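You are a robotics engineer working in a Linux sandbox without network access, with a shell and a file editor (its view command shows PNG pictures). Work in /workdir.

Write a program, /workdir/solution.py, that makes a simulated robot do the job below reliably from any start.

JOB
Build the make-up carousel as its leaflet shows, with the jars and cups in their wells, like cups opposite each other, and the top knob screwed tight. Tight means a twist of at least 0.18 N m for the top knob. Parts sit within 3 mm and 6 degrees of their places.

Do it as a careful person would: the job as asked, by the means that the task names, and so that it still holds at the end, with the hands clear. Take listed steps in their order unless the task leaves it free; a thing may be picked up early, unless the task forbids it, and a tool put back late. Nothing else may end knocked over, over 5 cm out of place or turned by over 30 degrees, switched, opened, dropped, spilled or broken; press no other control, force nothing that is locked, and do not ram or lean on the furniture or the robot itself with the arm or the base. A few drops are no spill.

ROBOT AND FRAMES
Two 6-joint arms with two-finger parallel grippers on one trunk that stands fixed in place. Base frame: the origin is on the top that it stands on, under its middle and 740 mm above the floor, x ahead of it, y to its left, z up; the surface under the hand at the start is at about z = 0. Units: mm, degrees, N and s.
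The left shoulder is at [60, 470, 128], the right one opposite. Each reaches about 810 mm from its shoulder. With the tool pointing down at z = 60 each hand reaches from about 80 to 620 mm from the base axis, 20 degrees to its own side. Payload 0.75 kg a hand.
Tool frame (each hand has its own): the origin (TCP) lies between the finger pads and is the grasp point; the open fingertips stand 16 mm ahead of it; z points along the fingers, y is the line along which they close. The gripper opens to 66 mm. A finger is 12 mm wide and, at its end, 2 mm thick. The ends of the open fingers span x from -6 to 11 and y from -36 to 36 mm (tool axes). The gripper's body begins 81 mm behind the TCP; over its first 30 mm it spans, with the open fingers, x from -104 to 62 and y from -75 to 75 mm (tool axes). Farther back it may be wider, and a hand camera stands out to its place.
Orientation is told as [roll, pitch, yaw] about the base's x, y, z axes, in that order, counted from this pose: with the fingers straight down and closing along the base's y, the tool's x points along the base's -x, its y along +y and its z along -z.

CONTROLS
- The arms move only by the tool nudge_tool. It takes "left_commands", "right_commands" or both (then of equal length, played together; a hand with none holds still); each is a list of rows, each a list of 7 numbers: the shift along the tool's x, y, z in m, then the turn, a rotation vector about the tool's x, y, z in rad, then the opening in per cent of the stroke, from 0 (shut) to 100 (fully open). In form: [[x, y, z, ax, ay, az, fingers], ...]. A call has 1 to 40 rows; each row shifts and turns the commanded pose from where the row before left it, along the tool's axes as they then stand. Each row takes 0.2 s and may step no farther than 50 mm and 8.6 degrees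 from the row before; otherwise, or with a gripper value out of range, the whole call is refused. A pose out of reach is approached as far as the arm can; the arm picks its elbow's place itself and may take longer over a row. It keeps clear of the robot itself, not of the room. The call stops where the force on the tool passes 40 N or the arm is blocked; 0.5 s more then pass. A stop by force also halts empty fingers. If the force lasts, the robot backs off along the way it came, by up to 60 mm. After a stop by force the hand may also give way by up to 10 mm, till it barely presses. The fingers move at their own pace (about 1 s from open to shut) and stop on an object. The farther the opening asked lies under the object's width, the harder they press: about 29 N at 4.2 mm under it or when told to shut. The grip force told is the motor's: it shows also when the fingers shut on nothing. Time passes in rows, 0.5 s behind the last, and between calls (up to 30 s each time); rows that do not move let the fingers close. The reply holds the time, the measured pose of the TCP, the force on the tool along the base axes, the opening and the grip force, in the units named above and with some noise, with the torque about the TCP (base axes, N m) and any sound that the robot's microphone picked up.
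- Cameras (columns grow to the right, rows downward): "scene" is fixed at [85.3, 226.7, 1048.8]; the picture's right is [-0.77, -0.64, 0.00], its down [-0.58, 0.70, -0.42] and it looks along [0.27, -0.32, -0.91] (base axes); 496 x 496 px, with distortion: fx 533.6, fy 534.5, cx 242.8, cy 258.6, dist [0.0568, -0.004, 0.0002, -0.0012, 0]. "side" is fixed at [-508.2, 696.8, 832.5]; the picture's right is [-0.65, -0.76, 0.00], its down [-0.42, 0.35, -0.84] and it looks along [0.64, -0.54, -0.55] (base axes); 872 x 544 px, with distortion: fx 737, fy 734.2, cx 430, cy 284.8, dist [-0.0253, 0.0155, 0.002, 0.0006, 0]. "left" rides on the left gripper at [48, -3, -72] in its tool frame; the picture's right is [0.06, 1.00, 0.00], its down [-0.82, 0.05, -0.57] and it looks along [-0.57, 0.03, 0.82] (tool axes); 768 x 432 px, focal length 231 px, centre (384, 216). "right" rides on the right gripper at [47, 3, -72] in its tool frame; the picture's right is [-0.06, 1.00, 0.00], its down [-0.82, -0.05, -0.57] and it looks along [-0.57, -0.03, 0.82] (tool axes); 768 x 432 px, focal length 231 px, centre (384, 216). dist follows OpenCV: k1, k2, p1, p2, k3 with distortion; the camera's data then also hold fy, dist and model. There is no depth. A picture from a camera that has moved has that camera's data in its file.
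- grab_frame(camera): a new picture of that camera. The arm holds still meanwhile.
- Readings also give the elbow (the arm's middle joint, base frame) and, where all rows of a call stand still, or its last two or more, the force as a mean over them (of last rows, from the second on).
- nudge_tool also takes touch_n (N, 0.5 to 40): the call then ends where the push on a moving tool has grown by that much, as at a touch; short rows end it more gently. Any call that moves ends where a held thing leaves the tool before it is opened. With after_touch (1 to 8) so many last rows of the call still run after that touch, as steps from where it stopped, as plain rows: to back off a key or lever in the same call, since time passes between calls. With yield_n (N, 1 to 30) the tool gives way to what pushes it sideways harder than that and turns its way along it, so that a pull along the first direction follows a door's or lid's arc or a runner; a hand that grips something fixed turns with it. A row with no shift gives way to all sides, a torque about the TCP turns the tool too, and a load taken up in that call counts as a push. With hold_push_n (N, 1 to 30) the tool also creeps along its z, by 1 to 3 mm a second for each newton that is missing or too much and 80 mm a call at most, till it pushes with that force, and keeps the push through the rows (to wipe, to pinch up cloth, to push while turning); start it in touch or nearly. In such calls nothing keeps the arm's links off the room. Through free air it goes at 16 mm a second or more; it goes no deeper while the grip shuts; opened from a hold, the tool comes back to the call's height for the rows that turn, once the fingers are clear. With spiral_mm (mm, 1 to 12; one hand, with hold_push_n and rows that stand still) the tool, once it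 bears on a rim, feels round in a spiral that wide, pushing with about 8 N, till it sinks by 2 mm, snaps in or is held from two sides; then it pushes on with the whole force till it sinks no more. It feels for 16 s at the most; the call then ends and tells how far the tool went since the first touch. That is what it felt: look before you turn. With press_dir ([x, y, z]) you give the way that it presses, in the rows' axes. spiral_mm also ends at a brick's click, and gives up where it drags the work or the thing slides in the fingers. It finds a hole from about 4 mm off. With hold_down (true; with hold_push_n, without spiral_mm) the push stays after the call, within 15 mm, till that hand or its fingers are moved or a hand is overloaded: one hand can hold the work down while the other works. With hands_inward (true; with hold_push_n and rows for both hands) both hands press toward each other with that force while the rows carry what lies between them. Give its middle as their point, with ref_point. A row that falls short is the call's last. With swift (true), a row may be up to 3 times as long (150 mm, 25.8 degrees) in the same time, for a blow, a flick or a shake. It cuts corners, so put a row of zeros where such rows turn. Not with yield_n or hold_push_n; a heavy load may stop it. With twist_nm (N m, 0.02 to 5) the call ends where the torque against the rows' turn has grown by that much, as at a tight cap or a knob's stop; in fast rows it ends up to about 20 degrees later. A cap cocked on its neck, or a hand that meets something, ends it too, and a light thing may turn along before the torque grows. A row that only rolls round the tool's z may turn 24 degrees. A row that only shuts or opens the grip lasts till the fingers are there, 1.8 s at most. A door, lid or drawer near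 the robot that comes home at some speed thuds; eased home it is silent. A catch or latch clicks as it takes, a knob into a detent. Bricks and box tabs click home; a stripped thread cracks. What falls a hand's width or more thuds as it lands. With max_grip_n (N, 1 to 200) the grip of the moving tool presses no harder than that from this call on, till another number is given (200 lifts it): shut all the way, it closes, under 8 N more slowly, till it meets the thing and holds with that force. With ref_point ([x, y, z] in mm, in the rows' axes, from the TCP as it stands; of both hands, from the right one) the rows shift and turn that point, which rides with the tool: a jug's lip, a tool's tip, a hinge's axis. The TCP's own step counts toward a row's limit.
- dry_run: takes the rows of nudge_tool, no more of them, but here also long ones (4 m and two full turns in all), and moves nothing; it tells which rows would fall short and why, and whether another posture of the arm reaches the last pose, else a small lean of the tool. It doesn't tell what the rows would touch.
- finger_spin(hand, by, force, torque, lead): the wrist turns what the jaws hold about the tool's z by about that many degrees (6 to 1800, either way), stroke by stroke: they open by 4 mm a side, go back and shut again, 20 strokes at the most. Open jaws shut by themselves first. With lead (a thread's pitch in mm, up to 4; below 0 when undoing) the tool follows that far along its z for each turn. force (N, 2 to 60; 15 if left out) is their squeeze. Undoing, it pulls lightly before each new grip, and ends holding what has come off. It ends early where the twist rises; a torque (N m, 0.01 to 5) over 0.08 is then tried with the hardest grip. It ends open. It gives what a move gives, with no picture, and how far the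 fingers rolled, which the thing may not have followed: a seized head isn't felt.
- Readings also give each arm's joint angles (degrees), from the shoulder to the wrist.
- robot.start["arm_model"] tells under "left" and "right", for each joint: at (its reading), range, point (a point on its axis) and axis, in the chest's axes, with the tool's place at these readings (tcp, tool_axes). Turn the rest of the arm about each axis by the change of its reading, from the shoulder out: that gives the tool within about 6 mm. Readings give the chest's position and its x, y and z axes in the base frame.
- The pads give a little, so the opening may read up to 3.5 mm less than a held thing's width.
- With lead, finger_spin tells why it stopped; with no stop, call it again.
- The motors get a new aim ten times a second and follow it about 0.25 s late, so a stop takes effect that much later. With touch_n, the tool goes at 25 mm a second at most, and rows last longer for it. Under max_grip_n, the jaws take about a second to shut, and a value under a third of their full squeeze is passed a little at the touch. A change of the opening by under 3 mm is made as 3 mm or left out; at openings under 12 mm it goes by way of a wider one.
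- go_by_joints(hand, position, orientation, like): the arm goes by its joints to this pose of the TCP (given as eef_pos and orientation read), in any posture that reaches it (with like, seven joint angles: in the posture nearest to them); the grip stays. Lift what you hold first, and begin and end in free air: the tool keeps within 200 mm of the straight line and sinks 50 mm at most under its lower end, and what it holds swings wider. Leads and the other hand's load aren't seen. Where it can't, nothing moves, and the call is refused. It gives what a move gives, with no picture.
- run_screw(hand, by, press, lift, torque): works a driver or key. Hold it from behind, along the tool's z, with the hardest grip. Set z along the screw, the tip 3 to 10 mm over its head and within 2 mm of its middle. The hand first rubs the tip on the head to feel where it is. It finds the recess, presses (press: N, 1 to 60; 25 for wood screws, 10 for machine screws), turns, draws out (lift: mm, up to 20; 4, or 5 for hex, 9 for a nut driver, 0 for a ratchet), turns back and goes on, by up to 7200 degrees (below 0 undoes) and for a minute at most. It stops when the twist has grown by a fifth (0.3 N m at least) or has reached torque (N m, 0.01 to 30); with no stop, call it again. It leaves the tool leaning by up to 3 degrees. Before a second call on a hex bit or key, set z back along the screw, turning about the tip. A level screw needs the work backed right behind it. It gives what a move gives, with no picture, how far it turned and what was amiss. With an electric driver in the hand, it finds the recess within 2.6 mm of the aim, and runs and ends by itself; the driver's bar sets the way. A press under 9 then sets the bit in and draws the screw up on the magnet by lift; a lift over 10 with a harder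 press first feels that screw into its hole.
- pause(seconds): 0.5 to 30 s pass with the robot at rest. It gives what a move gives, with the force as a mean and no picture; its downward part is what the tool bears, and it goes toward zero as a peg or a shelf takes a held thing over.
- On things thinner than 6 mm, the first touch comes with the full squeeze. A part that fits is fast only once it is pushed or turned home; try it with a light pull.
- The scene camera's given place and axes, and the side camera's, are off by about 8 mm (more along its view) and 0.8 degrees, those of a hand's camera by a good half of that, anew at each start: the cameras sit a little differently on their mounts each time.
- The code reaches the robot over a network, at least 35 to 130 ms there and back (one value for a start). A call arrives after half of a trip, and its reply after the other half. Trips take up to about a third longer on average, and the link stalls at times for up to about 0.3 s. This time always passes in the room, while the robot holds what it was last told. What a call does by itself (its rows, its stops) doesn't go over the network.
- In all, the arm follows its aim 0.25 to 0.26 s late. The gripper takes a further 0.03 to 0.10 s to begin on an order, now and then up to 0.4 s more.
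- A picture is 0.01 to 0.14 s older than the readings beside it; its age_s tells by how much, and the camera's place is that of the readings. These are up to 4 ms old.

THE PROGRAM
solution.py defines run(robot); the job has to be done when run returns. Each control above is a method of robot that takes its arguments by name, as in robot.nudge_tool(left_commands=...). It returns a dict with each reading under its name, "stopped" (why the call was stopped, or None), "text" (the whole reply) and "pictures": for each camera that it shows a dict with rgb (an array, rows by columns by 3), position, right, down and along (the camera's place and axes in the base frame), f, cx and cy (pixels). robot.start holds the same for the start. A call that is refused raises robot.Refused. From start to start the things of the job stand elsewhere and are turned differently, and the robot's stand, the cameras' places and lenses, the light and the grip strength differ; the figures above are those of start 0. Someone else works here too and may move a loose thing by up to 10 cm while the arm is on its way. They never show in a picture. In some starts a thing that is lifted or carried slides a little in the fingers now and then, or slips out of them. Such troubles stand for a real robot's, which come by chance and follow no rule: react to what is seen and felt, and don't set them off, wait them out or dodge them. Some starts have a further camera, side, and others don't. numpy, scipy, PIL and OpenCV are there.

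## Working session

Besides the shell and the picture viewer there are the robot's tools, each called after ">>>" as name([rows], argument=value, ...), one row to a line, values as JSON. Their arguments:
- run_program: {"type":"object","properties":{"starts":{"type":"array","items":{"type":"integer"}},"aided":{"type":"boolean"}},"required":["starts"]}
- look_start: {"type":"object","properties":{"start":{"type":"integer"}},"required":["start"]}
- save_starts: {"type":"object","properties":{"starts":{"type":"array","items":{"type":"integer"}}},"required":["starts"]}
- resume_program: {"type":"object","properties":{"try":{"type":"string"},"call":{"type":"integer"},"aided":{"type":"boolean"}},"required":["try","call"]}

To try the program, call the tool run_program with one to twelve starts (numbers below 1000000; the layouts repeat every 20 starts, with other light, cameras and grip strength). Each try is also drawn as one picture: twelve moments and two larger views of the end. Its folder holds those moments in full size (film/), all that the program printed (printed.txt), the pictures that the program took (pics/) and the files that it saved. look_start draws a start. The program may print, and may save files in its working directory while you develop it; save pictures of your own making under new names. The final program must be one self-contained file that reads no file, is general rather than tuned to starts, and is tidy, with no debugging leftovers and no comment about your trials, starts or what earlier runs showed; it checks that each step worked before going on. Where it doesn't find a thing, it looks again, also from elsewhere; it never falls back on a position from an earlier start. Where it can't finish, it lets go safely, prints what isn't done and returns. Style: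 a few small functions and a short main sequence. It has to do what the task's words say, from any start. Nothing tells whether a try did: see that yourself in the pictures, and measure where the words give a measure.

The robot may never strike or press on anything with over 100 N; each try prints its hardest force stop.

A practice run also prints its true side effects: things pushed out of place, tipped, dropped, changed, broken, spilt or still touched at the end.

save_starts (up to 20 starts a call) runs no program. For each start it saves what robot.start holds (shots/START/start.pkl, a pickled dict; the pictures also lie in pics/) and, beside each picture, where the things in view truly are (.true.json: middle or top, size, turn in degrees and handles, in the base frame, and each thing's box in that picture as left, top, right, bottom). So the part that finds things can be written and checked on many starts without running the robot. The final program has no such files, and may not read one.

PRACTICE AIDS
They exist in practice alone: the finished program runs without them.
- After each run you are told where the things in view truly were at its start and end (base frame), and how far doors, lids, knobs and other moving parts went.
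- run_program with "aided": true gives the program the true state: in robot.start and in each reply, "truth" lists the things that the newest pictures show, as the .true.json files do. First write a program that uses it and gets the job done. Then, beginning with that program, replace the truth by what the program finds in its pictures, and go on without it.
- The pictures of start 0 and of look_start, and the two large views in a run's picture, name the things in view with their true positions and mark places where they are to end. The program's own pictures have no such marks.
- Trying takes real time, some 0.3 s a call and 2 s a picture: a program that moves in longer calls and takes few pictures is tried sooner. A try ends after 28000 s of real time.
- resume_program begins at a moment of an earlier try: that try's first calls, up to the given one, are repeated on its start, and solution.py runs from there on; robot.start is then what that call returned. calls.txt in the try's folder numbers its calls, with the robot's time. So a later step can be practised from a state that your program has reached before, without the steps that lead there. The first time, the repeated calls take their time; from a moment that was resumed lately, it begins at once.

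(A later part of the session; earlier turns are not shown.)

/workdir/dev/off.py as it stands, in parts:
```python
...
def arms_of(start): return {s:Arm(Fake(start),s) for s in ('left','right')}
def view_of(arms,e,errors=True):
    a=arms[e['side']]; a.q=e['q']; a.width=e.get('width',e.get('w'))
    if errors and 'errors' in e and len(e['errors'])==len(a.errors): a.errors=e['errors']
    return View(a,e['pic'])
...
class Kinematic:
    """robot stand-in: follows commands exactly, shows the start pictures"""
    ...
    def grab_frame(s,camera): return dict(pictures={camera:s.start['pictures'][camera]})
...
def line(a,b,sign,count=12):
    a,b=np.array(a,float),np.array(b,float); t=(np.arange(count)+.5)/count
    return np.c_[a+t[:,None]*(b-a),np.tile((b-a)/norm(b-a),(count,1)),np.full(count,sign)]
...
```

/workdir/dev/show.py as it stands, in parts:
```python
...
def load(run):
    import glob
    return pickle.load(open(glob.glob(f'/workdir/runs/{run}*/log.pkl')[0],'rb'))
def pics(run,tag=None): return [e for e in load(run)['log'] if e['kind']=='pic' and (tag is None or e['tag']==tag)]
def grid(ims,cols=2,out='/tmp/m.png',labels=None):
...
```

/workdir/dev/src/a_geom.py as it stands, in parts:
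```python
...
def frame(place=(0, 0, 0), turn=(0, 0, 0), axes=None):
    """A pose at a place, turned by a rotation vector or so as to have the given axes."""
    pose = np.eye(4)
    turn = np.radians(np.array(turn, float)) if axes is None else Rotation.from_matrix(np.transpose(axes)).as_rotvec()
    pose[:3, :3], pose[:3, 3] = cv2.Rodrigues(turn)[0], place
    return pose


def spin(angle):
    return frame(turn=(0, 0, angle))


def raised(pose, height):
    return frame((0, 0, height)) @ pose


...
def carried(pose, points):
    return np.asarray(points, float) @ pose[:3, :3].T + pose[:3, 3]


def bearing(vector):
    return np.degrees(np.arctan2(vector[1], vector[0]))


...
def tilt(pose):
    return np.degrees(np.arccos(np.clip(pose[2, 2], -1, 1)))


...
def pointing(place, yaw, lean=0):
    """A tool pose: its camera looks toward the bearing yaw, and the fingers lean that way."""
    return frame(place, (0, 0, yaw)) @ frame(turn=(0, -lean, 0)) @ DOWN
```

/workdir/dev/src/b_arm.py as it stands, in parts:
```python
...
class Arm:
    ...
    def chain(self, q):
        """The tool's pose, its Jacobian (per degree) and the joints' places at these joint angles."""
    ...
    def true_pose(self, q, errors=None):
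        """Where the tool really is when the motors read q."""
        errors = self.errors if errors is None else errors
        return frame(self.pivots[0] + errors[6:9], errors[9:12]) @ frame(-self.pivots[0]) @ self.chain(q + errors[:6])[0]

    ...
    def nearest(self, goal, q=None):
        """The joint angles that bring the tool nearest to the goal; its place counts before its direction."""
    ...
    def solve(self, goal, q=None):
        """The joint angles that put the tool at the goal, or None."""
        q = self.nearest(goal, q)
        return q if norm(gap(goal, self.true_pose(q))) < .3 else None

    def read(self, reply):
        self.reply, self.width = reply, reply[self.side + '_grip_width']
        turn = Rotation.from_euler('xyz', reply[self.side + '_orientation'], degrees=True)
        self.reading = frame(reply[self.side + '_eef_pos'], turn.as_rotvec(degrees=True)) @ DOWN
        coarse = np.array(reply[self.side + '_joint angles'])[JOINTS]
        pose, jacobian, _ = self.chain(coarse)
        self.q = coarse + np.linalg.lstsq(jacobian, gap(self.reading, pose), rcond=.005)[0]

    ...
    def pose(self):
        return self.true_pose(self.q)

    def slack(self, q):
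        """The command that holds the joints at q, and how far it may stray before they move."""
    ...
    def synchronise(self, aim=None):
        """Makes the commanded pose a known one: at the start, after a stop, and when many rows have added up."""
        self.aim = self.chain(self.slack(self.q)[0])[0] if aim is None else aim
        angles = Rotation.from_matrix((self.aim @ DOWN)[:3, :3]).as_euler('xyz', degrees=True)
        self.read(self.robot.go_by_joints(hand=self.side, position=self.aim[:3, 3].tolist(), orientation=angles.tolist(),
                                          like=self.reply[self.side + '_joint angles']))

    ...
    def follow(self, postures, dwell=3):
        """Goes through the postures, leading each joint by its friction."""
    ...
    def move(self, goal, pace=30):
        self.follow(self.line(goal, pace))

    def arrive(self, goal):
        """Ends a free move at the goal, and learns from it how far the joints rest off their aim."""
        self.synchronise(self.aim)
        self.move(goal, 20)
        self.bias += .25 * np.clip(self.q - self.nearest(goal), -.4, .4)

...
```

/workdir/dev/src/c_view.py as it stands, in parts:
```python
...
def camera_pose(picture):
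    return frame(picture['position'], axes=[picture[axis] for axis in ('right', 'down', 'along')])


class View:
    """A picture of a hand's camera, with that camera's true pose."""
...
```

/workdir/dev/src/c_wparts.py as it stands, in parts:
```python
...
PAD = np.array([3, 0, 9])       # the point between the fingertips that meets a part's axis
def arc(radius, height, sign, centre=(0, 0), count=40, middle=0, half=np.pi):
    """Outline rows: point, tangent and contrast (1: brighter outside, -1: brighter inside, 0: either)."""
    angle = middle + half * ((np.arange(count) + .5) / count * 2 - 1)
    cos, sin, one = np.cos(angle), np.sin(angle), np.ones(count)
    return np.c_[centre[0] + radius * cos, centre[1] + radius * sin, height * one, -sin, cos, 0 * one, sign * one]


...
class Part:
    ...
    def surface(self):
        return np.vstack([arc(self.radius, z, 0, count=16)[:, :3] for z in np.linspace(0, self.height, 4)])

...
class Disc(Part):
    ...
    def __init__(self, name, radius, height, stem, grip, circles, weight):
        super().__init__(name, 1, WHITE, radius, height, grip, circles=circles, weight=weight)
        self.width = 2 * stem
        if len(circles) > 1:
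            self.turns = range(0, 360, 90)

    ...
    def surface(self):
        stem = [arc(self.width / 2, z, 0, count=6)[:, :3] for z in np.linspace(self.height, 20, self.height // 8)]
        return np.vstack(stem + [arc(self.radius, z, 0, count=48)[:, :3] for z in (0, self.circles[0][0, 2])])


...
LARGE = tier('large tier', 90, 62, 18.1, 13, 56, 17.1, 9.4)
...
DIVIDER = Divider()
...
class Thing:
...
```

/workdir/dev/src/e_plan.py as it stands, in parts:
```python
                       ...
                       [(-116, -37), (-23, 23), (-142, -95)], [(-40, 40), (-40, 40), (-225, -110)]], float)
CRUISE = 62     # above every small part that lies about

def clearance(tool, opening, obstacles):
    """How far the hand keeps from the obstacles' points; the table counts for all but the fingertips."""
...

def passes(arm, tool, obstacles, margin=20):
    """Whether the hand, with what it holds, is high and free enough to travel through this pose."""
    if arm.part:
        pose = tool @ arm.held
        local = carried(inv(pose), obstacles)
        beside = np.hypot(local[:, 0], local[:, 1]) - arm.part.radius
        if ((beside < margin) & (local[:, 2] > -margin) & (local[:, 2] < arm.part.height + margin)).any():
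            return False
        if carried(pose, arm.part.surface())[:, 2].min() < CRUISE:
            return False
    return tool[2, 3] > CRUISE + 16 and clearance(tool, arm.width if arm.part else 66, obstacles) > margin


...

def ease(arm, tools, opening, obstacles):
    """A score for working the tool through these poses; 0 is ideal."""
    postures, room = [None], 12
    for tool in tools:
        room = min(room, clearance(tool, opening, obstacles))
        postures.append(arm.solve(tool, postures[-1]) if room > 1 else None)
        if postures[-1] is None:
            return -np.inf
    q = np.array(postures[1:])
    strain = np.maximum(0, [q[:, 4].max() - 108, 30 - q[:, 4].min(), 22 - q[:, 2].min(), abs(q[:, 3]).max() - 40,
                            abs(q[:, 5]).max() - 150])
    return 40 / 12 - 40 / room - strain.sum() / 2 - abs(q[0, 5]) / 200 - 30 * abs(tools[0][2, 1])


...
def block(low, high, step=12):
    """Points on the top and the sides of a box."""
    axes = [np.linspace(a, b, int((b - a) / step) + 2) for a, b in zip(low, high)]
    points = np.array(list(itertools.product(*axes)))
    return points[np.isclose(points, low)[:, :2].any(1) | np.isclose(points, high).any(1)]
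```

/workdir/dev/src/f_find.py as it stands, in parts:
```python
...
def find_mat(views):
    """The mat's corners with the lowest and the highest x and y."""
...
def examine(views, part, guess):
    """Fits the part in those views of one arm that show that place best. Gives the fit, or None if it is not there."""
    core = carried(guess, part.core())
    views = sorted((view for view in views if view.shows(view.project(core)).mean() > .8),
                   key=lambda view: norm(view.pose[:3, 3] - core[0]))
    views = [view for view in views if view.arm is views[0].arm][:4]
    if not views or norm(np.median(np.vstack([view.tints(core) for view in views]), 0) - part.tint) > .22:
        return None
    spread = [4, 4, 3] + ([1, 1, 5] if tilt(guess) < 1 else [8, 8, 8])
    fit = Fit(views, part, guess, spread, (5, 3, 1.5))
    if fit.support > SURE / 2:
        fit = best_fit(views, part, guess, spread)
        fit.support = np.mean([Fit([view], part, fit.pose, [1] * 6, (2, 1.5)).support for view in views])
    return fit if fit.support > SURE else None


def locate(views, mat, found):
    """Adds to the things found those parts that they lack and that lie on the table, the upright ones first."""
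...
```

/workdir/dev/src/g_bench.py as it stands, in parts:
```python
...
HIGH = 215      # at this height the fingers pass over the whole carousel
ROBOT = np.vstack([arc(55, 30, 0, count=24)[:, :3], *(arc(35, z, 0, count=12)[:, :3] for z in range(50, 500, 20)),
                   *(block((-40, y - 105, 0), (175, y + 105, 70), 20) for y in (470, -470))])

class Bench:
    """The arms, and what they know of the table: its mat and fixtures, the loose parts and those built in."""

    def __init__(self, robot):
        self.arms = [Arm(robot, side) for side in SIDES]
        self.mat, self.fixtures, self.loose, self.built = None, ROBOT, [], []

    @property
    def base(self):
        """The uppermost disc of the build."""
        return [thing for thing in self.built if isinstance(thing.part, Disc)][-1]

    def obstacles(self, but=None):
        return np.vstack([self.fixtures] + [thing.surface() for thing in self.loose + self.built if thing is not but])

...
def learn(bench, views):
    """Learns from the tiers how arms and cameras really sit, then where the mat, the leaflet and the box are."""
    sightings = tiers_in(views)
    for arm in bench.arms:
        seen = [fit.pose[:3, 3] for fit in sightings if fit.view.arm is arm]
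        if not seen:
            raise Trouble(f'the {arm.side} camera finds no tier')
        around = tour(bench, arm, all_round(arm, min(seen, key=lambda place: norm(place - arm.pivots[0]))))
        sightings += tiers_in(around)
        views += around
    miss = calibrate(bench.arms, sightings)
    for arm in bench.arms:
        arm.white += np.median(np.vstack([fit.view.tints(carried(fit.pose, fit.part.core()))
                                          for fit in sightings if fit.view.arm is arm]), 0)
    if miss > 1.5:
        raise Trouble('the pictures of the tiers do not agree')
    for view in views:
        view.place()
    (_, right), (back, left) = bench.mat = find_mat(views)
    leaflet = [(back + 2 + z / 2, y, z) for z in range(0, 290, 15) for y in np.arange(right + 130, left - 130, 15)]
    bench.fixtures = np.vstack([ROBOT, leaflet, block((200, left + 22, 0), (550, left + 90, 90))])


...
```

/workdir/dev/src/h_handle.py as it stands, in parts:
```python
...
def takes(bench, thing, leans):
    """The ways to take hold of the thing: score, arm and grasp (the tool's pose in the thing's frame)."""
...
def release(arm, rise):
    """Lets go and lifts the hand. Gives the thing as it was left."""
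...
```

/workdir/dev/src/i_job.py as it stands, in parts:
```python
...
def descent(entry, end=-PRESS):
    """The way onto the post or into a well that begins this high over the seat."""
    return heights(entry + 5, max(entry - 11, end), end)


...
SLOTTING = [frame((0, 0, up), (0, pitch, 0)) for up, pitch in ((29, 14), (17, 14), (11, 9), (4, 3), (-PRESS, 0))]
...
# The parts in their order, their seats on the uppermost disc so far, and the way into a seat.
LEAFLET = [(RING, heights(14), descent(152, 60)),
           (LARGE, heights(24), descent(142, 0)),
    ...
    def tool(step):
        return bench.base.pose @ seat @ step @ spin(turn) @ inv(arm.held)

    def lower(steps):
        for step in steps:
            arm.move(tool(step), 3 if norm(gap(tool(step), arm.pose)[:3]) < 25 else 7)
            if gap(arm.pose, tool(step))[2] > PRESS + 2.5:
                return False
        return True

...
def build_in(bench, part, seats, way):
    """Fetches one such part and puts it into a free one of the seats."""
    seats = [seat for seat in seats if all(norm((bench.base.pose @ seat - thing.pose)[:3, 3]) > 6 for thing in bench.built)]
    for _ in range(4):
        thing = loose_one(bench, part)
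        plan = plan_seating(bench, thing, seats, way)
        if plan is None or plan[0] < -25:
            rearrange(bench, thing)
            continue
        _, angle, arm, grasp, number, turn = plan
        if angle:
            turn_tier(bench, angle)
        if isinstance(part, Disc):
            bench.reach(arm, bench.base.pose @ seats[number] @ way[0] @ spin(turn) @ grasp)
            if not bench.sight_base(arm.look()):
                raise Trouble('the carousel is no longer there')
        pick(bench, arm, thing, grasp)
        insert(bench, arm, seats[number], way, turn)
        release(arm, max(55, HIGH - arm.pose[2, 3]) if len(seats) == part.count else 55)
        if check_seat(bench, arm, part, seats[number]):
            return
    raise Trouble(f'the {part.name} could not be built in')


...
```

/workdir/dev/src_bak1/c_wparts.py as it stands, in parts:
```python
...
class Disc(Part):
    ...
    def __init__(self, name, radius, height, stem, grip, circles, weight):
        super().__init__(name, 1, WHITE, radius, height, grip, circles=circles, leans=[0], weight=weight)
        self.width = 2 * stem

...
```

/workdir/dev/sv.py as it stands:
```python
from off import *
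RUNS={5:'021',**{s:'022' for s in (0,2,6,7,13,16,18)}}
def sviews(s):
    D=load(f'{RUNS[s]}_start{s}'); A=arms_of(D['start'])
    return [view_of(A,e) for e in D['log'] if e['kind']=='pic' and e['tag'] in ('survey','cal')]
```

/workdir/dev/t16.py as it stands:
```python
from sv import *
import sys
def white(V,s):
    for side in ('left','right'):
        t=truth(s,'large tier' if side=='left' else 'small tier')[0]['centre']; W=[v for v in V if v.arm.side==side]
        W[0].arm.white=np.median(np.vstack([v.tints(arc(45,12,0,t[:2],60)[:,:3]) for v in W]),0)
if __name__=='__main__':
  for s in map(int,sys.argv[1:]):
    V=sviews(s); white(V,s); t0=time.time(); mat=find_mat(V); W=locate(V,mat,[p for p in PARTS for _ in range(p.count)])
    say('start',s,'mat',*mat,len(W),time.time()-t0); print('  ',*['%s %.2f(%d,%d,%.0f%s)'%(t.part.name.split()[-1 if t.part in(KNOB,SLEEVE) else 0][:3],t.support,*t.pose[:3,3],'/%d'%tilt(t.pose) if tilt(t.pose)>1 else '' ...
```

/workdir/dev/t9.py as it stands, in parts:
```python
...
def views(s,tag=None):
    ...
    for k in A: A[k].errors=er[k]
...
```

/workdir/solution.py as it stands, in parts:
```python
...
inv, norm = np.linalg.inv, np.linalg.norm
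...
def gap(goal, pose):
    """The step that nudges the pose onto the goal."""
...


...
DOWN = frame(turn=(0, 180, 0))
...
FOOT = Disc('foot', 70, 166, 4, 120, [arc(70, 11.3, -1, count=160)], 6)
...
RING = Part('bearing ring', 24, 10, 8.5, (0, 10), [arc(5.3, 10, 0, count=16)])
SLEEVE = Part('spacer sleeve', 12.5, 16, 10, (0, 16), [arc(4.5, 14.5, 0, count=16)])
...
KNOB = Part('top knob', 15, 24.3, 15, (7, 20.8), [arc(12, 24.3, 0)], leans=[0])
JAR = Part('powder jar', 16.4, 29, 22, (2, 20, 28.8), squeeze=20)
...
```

```bash
cd /workdir/dev; mv dbg.py dbg_old.py; cat > dbg.py <<'E'

import pickle, json, time, traceback
np.set_printoptions(suppress=True,precision=1,linewidth=200)
LOG=[]; TAG=['']; CALLS=[0]; CHECK=[]; NOTES=[]; CLOCK=[0]; FITS=[]
def fmt(x):
    if isinstance(x,(float,np.floating)): return '%.2f'%x
    if isinstance(x,np.ndarray): return '['+' '.join('%.1f'%v for v in x.ravel())+']'
    return str(x)
def say(*a): print(*map(fmt,a),flush=True)
def note(*a): NOTES.append('%d#%d '%(CLOCK[0],CALLS[0])+' '.join(map(fmt,a))); say('!!',NOTES[-1])
class Counted:
    def __init__(s,robot): s.robot=robot; s.start=robot.start; s.Refused=robot.Refused
    def __getattr__(s,n):
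        def call(**k):
            CALLS[0]+=1; r=getattr(s.robot,n)(**k); CLOCK[0]=r.get('time',CLOCK[0])
            for l in r.get('text','').split('\n'):
                if any(w in l.lower() for w in ('sound','thud','click','crack')): note('heard',TAG[0],l[:90])
            return r
        return call
def snap(self):
    r=self.robot.grab_frame(camera=self.side); pic=r['pictures'][self.side]
    LOG.append(dict(kind='pic',side=self.side,tag=TAG[0],pic={k:v for k,v in pic.items() if k!='rgb'},call=CALLS[0],q=self.q,width=self.width,errors=self.errors.copy(),white=self.white.copy(),part=self.part and self.part.name,held=self.held,time=self.reply['time'],truth=r.get('truth'),fits=[]))
    v=View(self,pic); v.entry=LOG[-1]; return v
Arm.look=snap
def truth(start,name):
    out={}
    for c in ['scene','side','left','right']:
        try: d=json.load(open(f'/workdir/shots/{start%20}/pics/000_{c}.true.json'))
        except Exception: continue
        for t in d['things']:
            if t['name']==name: out[tuple(t['centre'])]=t
    return list(out.values())
class Fake:
    def __init__(s,start): s.start=start
    def go_by_joints(s,**k): return s.start
    class Refused(Exception): pass
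def wrap(name,owner=None):
    def deco(g):
        f=getattr(owner,name) if owner else globals()[name]
        h=lambda *a,**k: g(f,*a,**k)
        setattr(owner,name,h) if owner else globals().__setitem__(name,h)
    return deco
@wrap('play',Arm)
def _(f,self,commands,**k):
    q0=self.q
    try: f(self,commands,**k)
    finally: LOG.append(dict(kind='move',side=self.side,tag=TAG[0],call=CALLS[0],q0=q0,commands=np.array(commands),q=self.q,time=self.reply['time'],part=self.part and self.part.name,width=self.width,force=self.reply[self.side+'_contact_force']))
@wrap('__init__',Fit)
def _(f,self,views,part,guess,*a,**k):
    f(self,views,part,guess,*a,**k); self.guess=guess; FITS[:]=[self]
@wrap('best_fit')
def _(f,views,part,guess,*a,**k):
    r=f(views,part,guess,*a,**k); r.guess=guess; FITS[:]=[r]; return r
def told(what):
    r=FITS[0]; say('  ',what,'#%d'%getattr(r.view,'entry',{}).get('call',0),gap(r.pose,r.guess),r.support,r.seen)
    if hasattr(r.view,'entry'): r.view.entry['fits'].append(dict(what=what,part=r.part.name,guess=r.guess,pose=r.pose,support=r.support,seen=r.seen))
@wrap('sight')
def _(f,*a): r=f(*a); told('sight'); return r
@wrap('sight_base',Bench)
def _(f,*a): r=f(*a); told('base'); return r
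@wrap('sight_held')
def _(f,arm):
    r=f(arm); told('held %.1f'%arm.width); d=gap(FITS[0].pose,FITS[0].guess)
    if norm(d[:3])>2.5 or norm(d[3:])>5 or FITS[0].support<.5: note('held',arm.part.name,d,FITS[0].support)
    return r
@wrap('check_seat')
def _(f,*a):
    try: r=f(*a)
    finally: told('seated')
    if not r: note('misplaced',a[2].name,gap(FITS[0].pose,FITS[0].guess))
    return r
@wrap('settle',Arm)
def _(f,arm,goal,within):
    n=CALLS[0]; f(arm,goal,within); say('   settle',CALLS[0]-n,gap(arm.pose,goal)[:3])
@wrap('move',Arm)
def _(f,arm,goal,pace=30):
    f(arm,goal,pace)
    if pace<8 and pace!=6: say('   move',gap(arm.pose,goal)[:3],np.array(arm.reply[arm.side+'_contact_force']))
@wrap('grip',Arm)
def _(f,arm,opening,*a):
    f(arm,opening,*a)
    if not opening: say('   grip',arm.width,arm.reply[arm.side+'_grasp_force'])
@wrap('pick')
def _(f,bench,arm,thing,grasp):
    TAG[0]='pick '+thing.part.name; t=thing.pose@grasp; say(' pick',thing.part.name,arm.side,thing.pose[:3,3],'tilt',tilt(thing.pose),'lean',tilt(grasp@DOWN),'yaw',bearing(-t[:,0]),'t',CLOCK[0]); f(bench,arm,thing,grasp); TAG[0]='carry '+thing.part.name
@wrap('insert')
def _(f,bench,arm,seat,way,turn):
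    part=arm.part; TAG[0]='insert '+part.name; t=bench.base.pose@seat@spin(turn)@inv(arm.held); say(' insert',(bench.base.pose@seat)[:3,3],'yaw',bearing(-t[:,0])); n=len(LOG)
    try: f(bench,arm,seat,way,turn)
    finally:
        n=sum(e['kind']=='pic' for e in LOG[n:])
        if n>1: note(part.name,'x%d'%n)
    TAG[0]='placed '+part.name
@wrap('plan_seating')
def _(f,bench,thing,*a):
    t=time.process_time(); r=f(bench,thing,*a); say(' plan',thing.part.name,r and r[0],r and r[1],'cpu',time.process_time()-t); return r
@wrap('turn_tier')
def _(f,bench,angle): TAG[0]='turn'; say(' turn',angle); f(bench,angle)
@wrap('rearrange')
def _(f,bench,thing): note('rearrange',thing.part.name,thing.pose[:3,3],tilt(thing.pose)); f(bench,thing)
@wrap('set_down')
def _(f,bench,arm,goal): TAG[0]='set down'; say(' set down',goal[:3,3]); return f(bench,arm,goal)
@wrap('stroke')
def _(f,*a): TAG[0]='stroke'; r=f(*a); say(' stroke',r,a[1][2,3]); return r
@wrap('calibrate')
def _(f,arms,S):
    r=f(arms,S); say('calibrated',len(S),r)
    for e in LOG:
        if e['kind']=='pic': e['errors']=arms[e['side']=='right'].errors
    return r
@wrap('survey')
def _(f,bench,yaws):
    TAG[0]='survey'; n=len(LOG); f(bench,yaws); n=sum(e['kind']=='pic' for e in LOG[n:])
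    say('survey',n,'pictures',*bench.mat,*['%s(%d,%d,%.0f%s)'%(t.part.name.split()[-1 if t.part in(KNOB,SLEEVE,FOOT,RING,JAR) else 0][:3],*t.pose[:3,3],'/%d'%tilt(t.pose) if tilt(t.pose)>1 else '') for t in bench.loose])
    if len(bench.loose+bench.built)<19 or n not in (12,24): note('survey',n,'lacks',*[p.name for p in PARTS if p.count>sum(t.part is p for t in bench.loose+bench.built)])
@wrap('__init__',Trouble)
def _(f,self,*a):
    f(self,*a)
    if a: note(TAG[0]+':',a[0][:110])
def state(b): return dict(call=CALLS[0],mat=b.mat,fixtures=b.fixtures,loose=[(t.part.name,t.pose) for t in b.loose],built=[(t.part.name,t.pose) for t in b.built],arms=[{k:np.copy(getattr(a,k)) for k in ('errors','bias','white','opening')} for a in b.arms])
NAMED={p.name:p for p in PARTS}
def restore(b,S):
    b.mat,b.fixtures=S['mat'],S['fixtures']; b.loose,b.built=([Thing(NAMED[n],p) for n,p in S[k]] for k in ('loose','built'))
    for a,d in zip(b.arms,S['arms']): a.__dict__.update(d)
RESUME=None
@wrap('persist')
def _(f,bench,step,*a):
    CHECK.append(state(bench))
    if RESUME and len(CHECK)<=RESUME[1]: return
    if RESUME and len(CHECK)==RESUME[1]+1:
        restore(bench,RESUME[0]['check'][RESUME[1]]); CALLS[0]=RESUME[0]['check'][RESUME[1]]['call']; CHECK[:]=RESUME[0]['check'][:RESUME[1]+1]
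        for arm in bench.arms: arm.robot=RESUME[2]; arm.read(RESUME[2].start); arm.synchronise()
    say('STEP',len(CHECK)-1,a[0].name if a else '','call',CALLS[0],'t',CLOCK[0]); return f(bench,step,*a)
def resume(run_name,step):
    global RESUME
    RESUME=[pickle.load(open(f'/workdir/runs/{run_name}/log.pkl','rb')),step]
@wrap('run')
def _(f,robot):
    robot=Counted(robot); start=robot.start
    if RESUME: RESUME.append(robot); start=RESUME[0]['start']; robot=Fake(start)
    try: f(robot)
    except Exception: traceback.print_exc(limit=-6,file=__import__('sys').stdout)
    finally:
        pickle.dump(dict(start=start,log=LOG,check=CHECK,notes=NOTES),open('log.pkl','wb'))
        print('\n'*3+'.'*1200+'\nSUMMARY t',CLOCK[0],'cpu',round(time.process_time()),'steps',len(CHECK)); print('\n'.join(NOTES)[-1500:])
E
sed -i 's#^def view_of(arms,e,errors=True):#def view_of(arms,e,errors=True):\n    if "rgb" not in e["pic"]: e=dict(e,pic=dict(e["pic"],rgb=cv2.imread(e["file"])[...,::-1]))\n    if "white" in e: arms[e["side"]].white=e["white"]#' off.py
python3 - <<'E'
s=open('/workdir/dev/show.py').read()
s=s.replace("""    return pickle.load(open(glob.glob(f'/workdir/runs/{run}*/log.pkl')[0],'rb'))
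""","""    f=sorted(glob.glob(f'/workdir/runs/{run}*/log.pkl'),key=len)[0]; D=pickle.load(open(f,'rb'))
    P=[e for e in D['log'] if e['kind']=='pic' and 'rgb' not in e['pic']]
    F=sorted((x for x in glob.glob(f[:-7]+'pics/*.png') if '/000_' not in x),key=lambda x:int(x.split('/')[-1].split('_')[0]))
    for e,x in zip(P[::-1],F[::-1]): e['file']=x
    return D
""")
open('/workdir/dev/show.py','w').write(s)
E
cat > dry.py <<'E'
"""kinematic dry run of the whole job with the things of a real survey"""
import sys,os,off
from off import *
G=off.__dict__
class Sure:
    def __init__(s,views,part,guess,*a): s.view,s.part,s.pose,s.guess,s.support,s.seen=views[0],part,guess,guess,1,1; FITS[:]=[s]
G['Fit']=Sure; G['best_fit']=lambda v,p,g,*a: Sure(v,p,g)
Arm.grips=lambda a,p: True
B=[None]; WORST={}
def fake_survey(bench,yaws):
    B[0]=bench; D=pickle.load(open(f'/workdir/dev/lay/{N}.pkl','rb')); bench.mat=D['mat']; bench.fixtures=fixtures(bench.mat)
    if not bench.built and not bench.loose: bench.loose=[Thing(NAMED[n],p) for n,p in D['loose']]
G['survey']=fake_survey
def fake_stroke(arm,tool,press):
    arm.move(tool); k=B[0].built[-1]; k.pose=raised(k.pose,-3); return 2.1*((k.pose-B[0].base.pose)[2,3]<53)
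G['stroke']=fake_stroke
_grip=Arm.grip
def grip(a,o,*k):
    _grip(a,o,*k)
Arm.grip=grip
_put=Kinematic.put
def put(s,k,T):
    _put(s,k,T); b=B[0]
    if b:
        a=b.arms[k=='right']; tool=a.chain(s.q[k]+(s.q[k]-a.slack(s.q[k])[0]))[0]
        near=[t for t in b.loose+b.built if norm((t.pose@frame((0,0,t.part.grip))-tool)[:3,3])<30 and not a.part]
        c=clearance(tool,a.part.width if a.part else a.opening,b.obstacles(near[0] if near else None))
        if c<WORST.get(TAG[0],(4,))[0]: WORST[TAG[0]]=(round(c,1),tool[:3,3].round())
Kinematic.put=put
G['told']=lambda w:None
_say=say
G['say']=lambda *a: _say(*a) if a[0].strip() in VERB else None
VERB=sys.argv[1].split(',')
os.chdir('/tmp')
for N in map(int,sys.argv[2:]):
    LOG.clear(); NOTES.clear(); CHECK.clear(); WORST.clear(); B[0]=None; r=Kinematic(N); t=time.time(); print('== layout',N)
    import io,contextlib
    o=io.StringIO()
    with contextlib.redirect_stdout(o): G['run'](r)
    print(o.getvalue().replace('.'*1200,'').replace('\n\n','')); print('dry',round(time.time()-t),'s',WORST)
E
python3 - <<'E'
def sub(f,a,b):
    s=open(f).read(); assert s.count(a)==1,(f,a,s.count(a)); open(f,'w').write(s.replace(a,b))
sub('src/g_bench.py','''    (_, right), (back, left) = bench.mat = find_mat(views)
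    leaflet = [(back + 2 + z / 2, y, z) for z in range(0, 290, 15) for y in np.arange(right + 130, left - 130, 15)]
    bench.fixtures = np.vstack([ROBOT, leaflet, block((200, left + 22, 0), (550, left + 90, 90))])
''','''    bench.mat = find_mat(views)
    bench.fixtures = fixtures(bench.mat)
''')
sub('src/g_bench.py','''class Bench:''','''def fixtures(mat):
    """Points to keep off: the robot's own feet, the leaflet behind the mat and the box to its left."""
    (_, right), (back, left) = mat
    leaflet = [(back + 2 + z / 2, y, z) for z in range(0, 290, 15) for y in np.arange(right + 130, left - 130, 15)]
    return np.vstack([ROBOT, leaflet, block((200, left + 22, 0), (550, left + 90, 90))])


class Bench:''')
E
mkdir -p lay; cat > mklay.py <<'E'
from t16 import *
for s in (0,2,5,6,7,13,16,18):
    V=sviews(s); white(V,s); mat=find_mat(V); W=locate(V,mat,[]); print(s,len(W))
    pickle.dump(dict(mat=mat,loose=[(t.part.name,t.pose) for t in W]),open(f'lay/{s}.pkl','wb'))
E
python3 mklay.py && python3 dry.py 'plan,pick,insert,turn,set down,!!' 0
```

```text
0 19
2 19
5 19
6 19
7 19
13 19
16 19
18 19
== layout 0
 pick foot right [411.9 -119.9 8.0] tilt 0.00 lean 0.00 yaw 40.00 t 8.40
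 set down [162.0 -24.0 0.0]
 plan bearing ring -3.73 0 cpu 0.88
 pick bearing ring left [366.9 291.6 8.0] tilt 0.00 lean 24.00 yaw 60.00 t 36.30
 insert [161.8 -24.9 14.0] yaw -80.00
 plan large tier -3.57 0 cpu 0.93
 pick large tier left [425.5 134.3 8.0] tilt 0.00 lean 24.00 yaw -40.76 t 80.70
 insert [161.8 -24.9 24.0] yaw -90.00
 plan divider -3.00 0 cpu 0.44
 pick divider right [359.1 -438.5 11.0] tilt 0.00 lean 10.00 yaw 89.29 t 116.60
 insert [123.7 -56.9 28.0] yaw -139.96
 plan divider -3.21 0 cpu 0.35
 pick divider right [403.8 -439.8 11.0] tilt 0.00 lean 10.00 yaw 89.43 t 165.20
 insert [193.7 -63.0 28.0] yaw -49.98
 plan divider -7.09 -45 cpu 0.50
 turn -45
 pick divider right [448.5 -440.0 11.0] tilt 0.00 lean 10.00 yaw 89.36 t 238.10
 insert [211.3 -29.3 28.0] yaw -4.99
 plan divider -7.19 -90 cpu 0.46
 turn -90
 pick divider right [493.3 -440.1 11.0] tilt 0.00 lean 10.00 yaw 89.98 t 309.60
 insert [211.3 -29.3 28.0] yaw -4.99
 plan powder jar -7.40 0 cpu 8.06
 pick powder jar left [293.4 36.5 8.0] tilt 0.00 lean 24.00 yaw -19.98 t 347.20
 insert [204.7 11.1 28.0] yaw 40.02
 plan powder jar -7.17 0 cpu 5.85
 pick powder jar left [280.4 106.2 8.0] tilt 0.00 lean 12.00 yaw -60.05 t 383.60
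 insert [118.9 -60.9 28.0] yaw -140.00
 plan powder jar -7.35 0 cpu 4.63
 pick powder jar right [360.1 8.4 8.0] tilt 0.00 lean 24.00 yaw 60.05 t 418.80
 insert [197.8 -67.8 28.0] yaw 130.00
 plan powder jar -10.77 -90 cpu 1.70
 turn -90
 pick powder jar left [204.3 261.5 0.0] tilt 0.00 lean 24.00 yaw -60.01 t 486.20
 insert [204.7 11.1 28.0] yaw 40.00
 plan spacer sleeve -14.37 0 cpu 0.29
 pick spacer sleeve left [485.1 324.1 8.0] tilt 0.00 lean 24.00 yaw 80.00 t 523.40
 insert [161.8 -24.9 86.0] yaw -85.02
 plan small tier -1.67 0 cpu 0.88
 pick small tier right [434.9 -289.9 8.0] tilt 0.00 lean 0.00 yaw 19.38 t 575.10
 insert [161.8 -24.9 102.0] yaw 105.00
 plan tall cup -1.78 0 cpu 1.01
 pick tall cup right [286.4 -218.2 8.0] tilt 0.00 lean 0.00 yaw 40.01 t 606.90
 insert [194.7 2.7 106.0] yaw 40.00
 plan tall cup None None cpu 0.19
!! 637#368 rearrange tall cup [232.5 -488.0 4.3] 21.51
 pick tall cup right [232.5 -488.0 4.3] tilt 21.51 lean 36.00 yaw -5.48 t 637.90
 set down [315.0 -168.0 8.0]
 plan tall cup -1.94 0 cpu 0.89
 pick tall cup right [315.0 -168.1 8.0] tilt 0.00 lean 0.00 yaw 40.00 t 666.80
 insert [128.8 -52.6 106.0] yaw 40.00
 plan low cup -3.72 0 cpu 0.97
 pick low cup right [281.2 -80.7 8.0] tilt 0.00 lean 12.00 yaw 140.02 t 696.80
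 insert [189.4 -57.9 106.0] yaw 129.99
 plan low cup None None cpu 0.20
!! 729#427 rearrange low cup [231.4 -411.7 3.6] 19.56
 pick low cup right [231.4 -411.7 3.6] tilt 19.56 lean 24.00 yaw -6.54 t 729.00
 set down [288.0 -150.0 8.0]
 plan low cup -2.74 0 cpu 0.98
 pick low cup right [288.0 -150.0 8.0] tilt 0.00 lean 0.00 yaw 60.00 t 760.70
 insert [134.1 8.0 106.0] yaw 130.00
 plan collar -9.81 0 cpu 0.54
 pick collar right [270.4 -25.4 8.0] tilt 0.00 lean 24.00 yaw 0.01 t 792.10
 insert [161.8 -24.9 144.0] yaw 14.99
 plan top knob -0.90 0 cpu 0.35
 pick top knob right [335.8 -275.6 8.0] tilt 0.00 lean 0.00 yaw 40.01 t 825.90
 insert [161.8 -24.9 160.0] yaw 115.00
The carousel is built and its knob is tight.
SUMMARY t 887.9000000000509 cpu 62 steps 20
637#368 rearrange tall cup [232.5 -488.0 4.3] 21.51
729#427 rearrange low cup [231.4 -411.7 3.6] 19.56

dry 61 s {'placed bearing ring': (np.float64(0.1), array([162., -25., 156.])), 'insert large tier': (np.float64(3.7), array([161., -22.,  82.])), 'placed large tier': (np.float64(-0.5), array([163., -26., 157.])), 'turn': (np.float64(-5.0), array([162., -26.,  80.])), 'insert powder jar': (np.float64(-11.0), array([114., -54., 254.])), 'pick powder jar': (np.float64(-11.3), array([115., -60., 295.])), 'insert spacer sleeve': (np.float64(-0.1), array([161., -22., 102.])), 'placed spacer sleeve': (np.float64(-0.2), array([162., -25., 154.])), 'placed small tier': (np.float64(0.1), array([161., -22., 167.])), 'insert collar': (np.float64(0.8), array([168., -24., 161.])), 'placed collar': (np.float64(0.8), array([168., -24., 181.]))}
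```

```bash
cd /workdir/dev; python3 - <<'E'
from off import *
S=pickle.load(open('/workdir/shots/0/start.pkl','rb')); A=arms_of(S); a=A['left']
for lean in (12,-12):
    T=pointing((118.9,-60.9,70),-140,lean); q=a.solve(T); print(q,[round(clearance(raised(T,h),33,ROBOT),1) for h in (0,50,100,200)])
    a.q=a.solve(pointing((280,106,60),-60,lean))
    for q in a.line(T,28):
        t=a.true_pose(q); print(q,t[:3,3],round(bearing(-t[:,0])),[round(clearance(raised(t,h),33,ROBOT),1) for h in (0,100,200)])
E
```

```text
[ 79.8  35.2  69.   11.   70.2 -63.5] [np.float64(17.4), np.float64(17.4), np.float64(17.4), np.float64(17.4)]
[ 61.7  14.3 105.    1.4  49.4  -7.8] [262.1  87.5  61.1] -69 [np.float64(30.0), np.float64(30.0), np.float64(30.0)]
[ 64.5  16.  102.1   2.5  51.3 -14.2] [244.2  68.9  62.2] -77 [np.float64(30.0), np.float64(30.0), np.float64(30.0)]
[ 67.1  17.9  98.9   3.7  53.3 -20.9] [226.3  50.4  63.3] -86 [np.float64(30.0), np.float64(30.0), np.float64(30.0)]
[ 69.5  20.   95.3   4.9  55.4 -27.7] [208.4  31.8  64.4] -95 [np.float64(30.0), np.float64(30.0), np.float64(30.0)]
[ 71.9  22.4  91.2   6.2  57.8 -34.7] [190.5  13.3  65.6] -104 [np.float64(30.0), np.float64(30.0), np.float64(30.0)]
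[ 74.   25.1  86.6   7.4  60.4 -41.8] [172.6  -5.3  66.7] -113 [np.float64(30.0), np.float64(30.0), np.float64(30.0)]
[ 76.1  28.1  81.5   8.6  63.2 -49. ] [154.7 -23.8  67.8] -122 [np.float64(30.0), np.float64(30.0), np.float64(30.0)]
[ 78.   31.4  75.7   9.8  66.5 -56.3] [136.8 -42.4  68.9] -131 [np.float64(22.9), np.float64(22.9), np.float64(22.9)]
[ 79.8  35.2  69.   11.   70.2 -63.5] [118.9 -60.9  70. ] -140 [np.float64(17.4), np.float64(17.4), np.float64(17.4)]
[ 87.2  46.7  48.   -9.6  92.6 -52.6] [np.float64(11.2), np.float64(11.2), np.float64(11.2), np.float64(11.2)]
[62.7 27.9 83.3 -1.2 80.3 -6.2] [262.1  87.5  61.1] -69 [np.float64(30.0), np.float64(30.0), np.float64(30.0)]
[ 66.3  29.   81.   -2.1  80.9 -11.4] [244.2  68.9  62.2] -78 [np.float64(30.0), np.float64(30.0), np.float64(30.0)]
[ 69.8  30.5  78.3  -3.1  81.7 -16.8] [226.3  50.4  63.3] -87 [np.float64(30.0), np.float64(30.0), np.float64(30.0)]
[ 73.1  32.3  75.   -4.1  82.8 -22.3] [208.4  31.8  64.4] -96 [np.float64(30.0), np.float64(30.0), np.float64(30.0)]
[ 76.2  34.4  71.1  -5.2  84.1 -27.9] [190.5  13.3  65.6] -105 [np.float64(30.0), np.float64(30.0), np.float64(30.0)]
[ 79.2  36.8  66.7  -6.3  85.6 -33.7] [172.6  -5.3  66.7] -114 [np.float64(30.0), np.float64(30.0), np.float64(30.0)]
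[ 82.1  39.6  61.5  -7.3  87.5 -39.8] [154.7 -23.8  67.8] -123 [np.float64(30.0), np.float64(30.0), np.float64(30.0)]
[ 84.7  42.8  55.4  -8.5  89.7 -46.1] [136.8 -42.4  68.9] -131 [np.float64(18.6), np.float64(18.6), np.float64(18.6)]
[ 87.2  46.7  48.   -9.6  92.6 -52.6] [118.9 -60.9  70. ] -140 [np.float64(11.2), np.float64(11.2), np.float64(11.2)]
```

```bash
cd /workdir/dev; python3 - <<'E'
from off import *
S=pickle.load(open('/workdir/shots/0/start.pkl','rb')); p=S['pictures']['side']; C=camera_pose(p)
for u in ((565,440),(567,400),(575,375),(600,340),(650,262),(700,185),(738,125),(745,60)):
    r=C[:3,:3]@[(u[0]-p['cx'])/p['f'],(u[1]-p['cy'])/p['f'],1]; print(u,C[:3,3]-r*C[1,3]/r[1])
E
```

```text
(565, 440) [-15.2   0.    4.7]
(567, 400) [-8.9  0.  83. ]
(575, 375) [-16.9   0.  136.9]
(600, 340) [-49.4   0.  219.7]
(650, 262) [-101.8   -0.   368.6]
(700, 185) [-143.7    0.   485.9]
(738, 125) [-169.9    0.   561.6]
(745, 60) [-161.5    0.   625. ]
```

```bash
cd /workdir/dev; python3 - <<'E'
def sub(f,a,b):
    s=open(f).read(); assert s.count(a)==1,(f,a,s.count(a)); open(f,'w').write(s.replace(a,b))
s=open('src/e_plan.py').read(); i=s.index('def passes('); j=s.index('def ease(')
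s=s[:i]+'''def headroom(arm, tool, obstacles):
    """How far the hand and what it holds keep from the obstacles and from the table."""
    room = min(tool[2, 3] - 16 - CRUISE, clearance(tool, arm.width if arm.part else 66, obstacles))
    if arm.part:
        pose = tool @ arm.held
        x, y, z = carried(inv(pose), obstacles).T
        distance = np.max([np.hypot(x, y) - arm.part.radius, -z, z - arm.part.height], 0)
        room = min(room, distance.min(), carried(pose, arm.part.surface())[:, 2].min() - CRUISE)
    return room


def safe_height(arm, q, obstacles):
    """The height to which the tool has to rise from this posture to travel freely."""
    pose, rooms = arm.true_pose(q), []
    while not rooms or rooms[-1] < 20 and pose[2, 3] + 10 * len(rooms) < 330:
        q = arm.nearest(raised(pose, 10 * len(rooms)), q)
        rooms.append(headroom(arm, arm.true_pose(q), obstacles))
    return pose[2, 3] + 10 * np.argmax(np.array(rooms) > max(rooms) - 4)


def travel(arm, goal, obstacles):
    """Takes the tool to the goal: up, over whatever is in the way, and down."""
    postures = [arm.q] + arm.line(raised(goal, 10), 28)
    poses = [arm.true_pose(q) for q in postures]
    heights = maximum_filter1d([safe_height(arm, q, obstacles) for q in postures], 3)
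    heights = np.minimum(np.maximum.accumulate(heights), np.maximum.accumulate(heights[::-1])[::-1])
    lifts = heights - [pose[2, 3] for pose in poses]
    way = [(0, lift) for lift in np.arange(25, lifts[0], 25)] + list(enumerate(lifts))
    arm.follow([arm.nearest(raised(poses[i], lift), postures[i]) for i, lift in way], dwell=0)
    arm.arrive(goal)


'''+s[j:]
s=s.replace("CRUISE = 62     # above every small part that lies about","CRUISE = 45     # the small parts that lie about are no higher")
open('src/e_plan.py','w').write(s)
sub('src/g_bench.py',"*(arc(35, z, 0, count=12)[:, :3] for z in range(50, 500, 20)),","*(arc(35, z, 0, (min(0, 130 - z) / 3, 0), 12)[:, :3] for z in range(50, 500, 20)),")
sub('src/c_wparts.py',"circles=circles, weight=weight)","circles=circles, leans=[0], weight=weight)")
sub('src/i_job.py',"descent(152, 60)","descent(152, 64)")
sub('src/i_job.py',"release(arm, max(55, HIGH - arm.pose[2, 3]) if len(seats) == part.count else 55)","release(arm, max(55, (way[0] - way[-1])[2, 3] + 10))")
E
python3 - <<'E'
from off import *
S=pickle.load(open('/workdir/shots/0/start.pkl','rb')); b=Bench(Fake(S)); a=b.arms[1]
D=pickle.load(open('lay/0.pkl','rb')); b.mat=D['mat']; b.fixtures=fixtures(b.mat); b.built=[Thing(FOOT,frame((160,-20,0))),Thing(LARGE,frame((160,-20,24)))]
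O=b.obstacles()
for ang in range(-180,180,30):
    out=[]
    for yaw in (0,180):
      for lean in (-20,-10,0,10,20):
        g=frame((10,0,31),(0,lean,0))@pointing((0,0,0),yaw)@frame(-PAD)
        out.append(ease(a,[b.base.pose@spin(ang)@frame((49.7,0,4))@s@g for s in SLOTTING],10,O))
    print(ang,np.array(out))
b.loose=[Thing(NAMED[n],p) for n,p in D['loose']]
for t in b.loose:
    if t.part is DIVIDER: print([(round(s,1),round(tilt(g@DOWN))) for s,a,g in takes(b,t,(-20,-10,0,10,20))])
E
```

```text
-180 [-inf -inf -inf -inf -inf -inf -inf -inf -inf -inf]
-150 [-inf -inf -inf -inf -inf -inf -inf -inf -inf -inf]
-120 [-inf -inf -inf -3.7 -2.6 -inf -inf -inf -4.2 -1.9]
-90 [-inf -inf -inf -7.4 -7.2 -inf -inf -inf -4.3 -3.7]
-60 [-inf -inf -inf -1.  -2.  -inf -inf -inf -4.4 -1.7]
-30 [-inf -inf -inf -1.1 -0.4 -inf -inf -inf -4.7 -0.5]
0 [-inf -inf -inf -0.8 -0.3 -inf -inf -inf -4.6 -0.6]
30 [-inf -inf -inf -3.  -inf -inf -inf -inf -6.2 -inf]
60 [-inf -inf -inf -inf -inf -inf -inf -inf -inf -inf]
90 [-inf -inf -inf -inf -inf -inf -inf -inf -inf -inf]
120 [-inf -inf -inf -inf -inf -inf -inf -inf -inf -inf]
150 [-inf -inf -inf -inf -inf -inf -inf -inf -inf -inf]
[(np.float64(-1.0), 0), (np.float64(-1.0), 0), (np.float64(-2.0), 10), (np.float64(-2.0), 10), (np.float64(-2.1), 10), (np.float64(-2.1), 10), (np.float64(-3.6), 20), (np.float64(-3.6), 20), (np.float64(-3.9), 20), (np.float64(-3.9), 20)]
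[(np.float64(-1.1), 0), (np.float64(-1.1), 0), (np.float64(-2.1), 10), (np.float64(-2.1), 10), (np.float64(-2.2), 10), (np.float64(-2.2), 10), (np.float64(-3.8), 20), (np.float64(-3.8), 20), (np.float64(-4.0), 20), (np.float64(-4.0), 20)]
[(np.float64(-1.2), 0), (np.float64(-1.2), 0), (np.float64(-2.2), 10), (np.float64(-2.2), 10), (np.float64(-2.3), 10), (np.float64(-2.3), 10), (np.float64(-3.9), 20), (np.float64(-3.9), 20), (np.float64(-4.1), 20), (np.float64(-4.1), 20)]
[(np.float64(-1.3), 0), (np.float64(-1.3), 0), (np.float64(-2.3), 10), (np.float64(-2.3), 10), (np.float64(-2.4), 10), (np.float64(-2.4), 10), (np.float64(-3.8), 20), (np.float64(-3.9), 20), (np.float64(-4.0), 20), (np.float64(-4.0), 20)]
```

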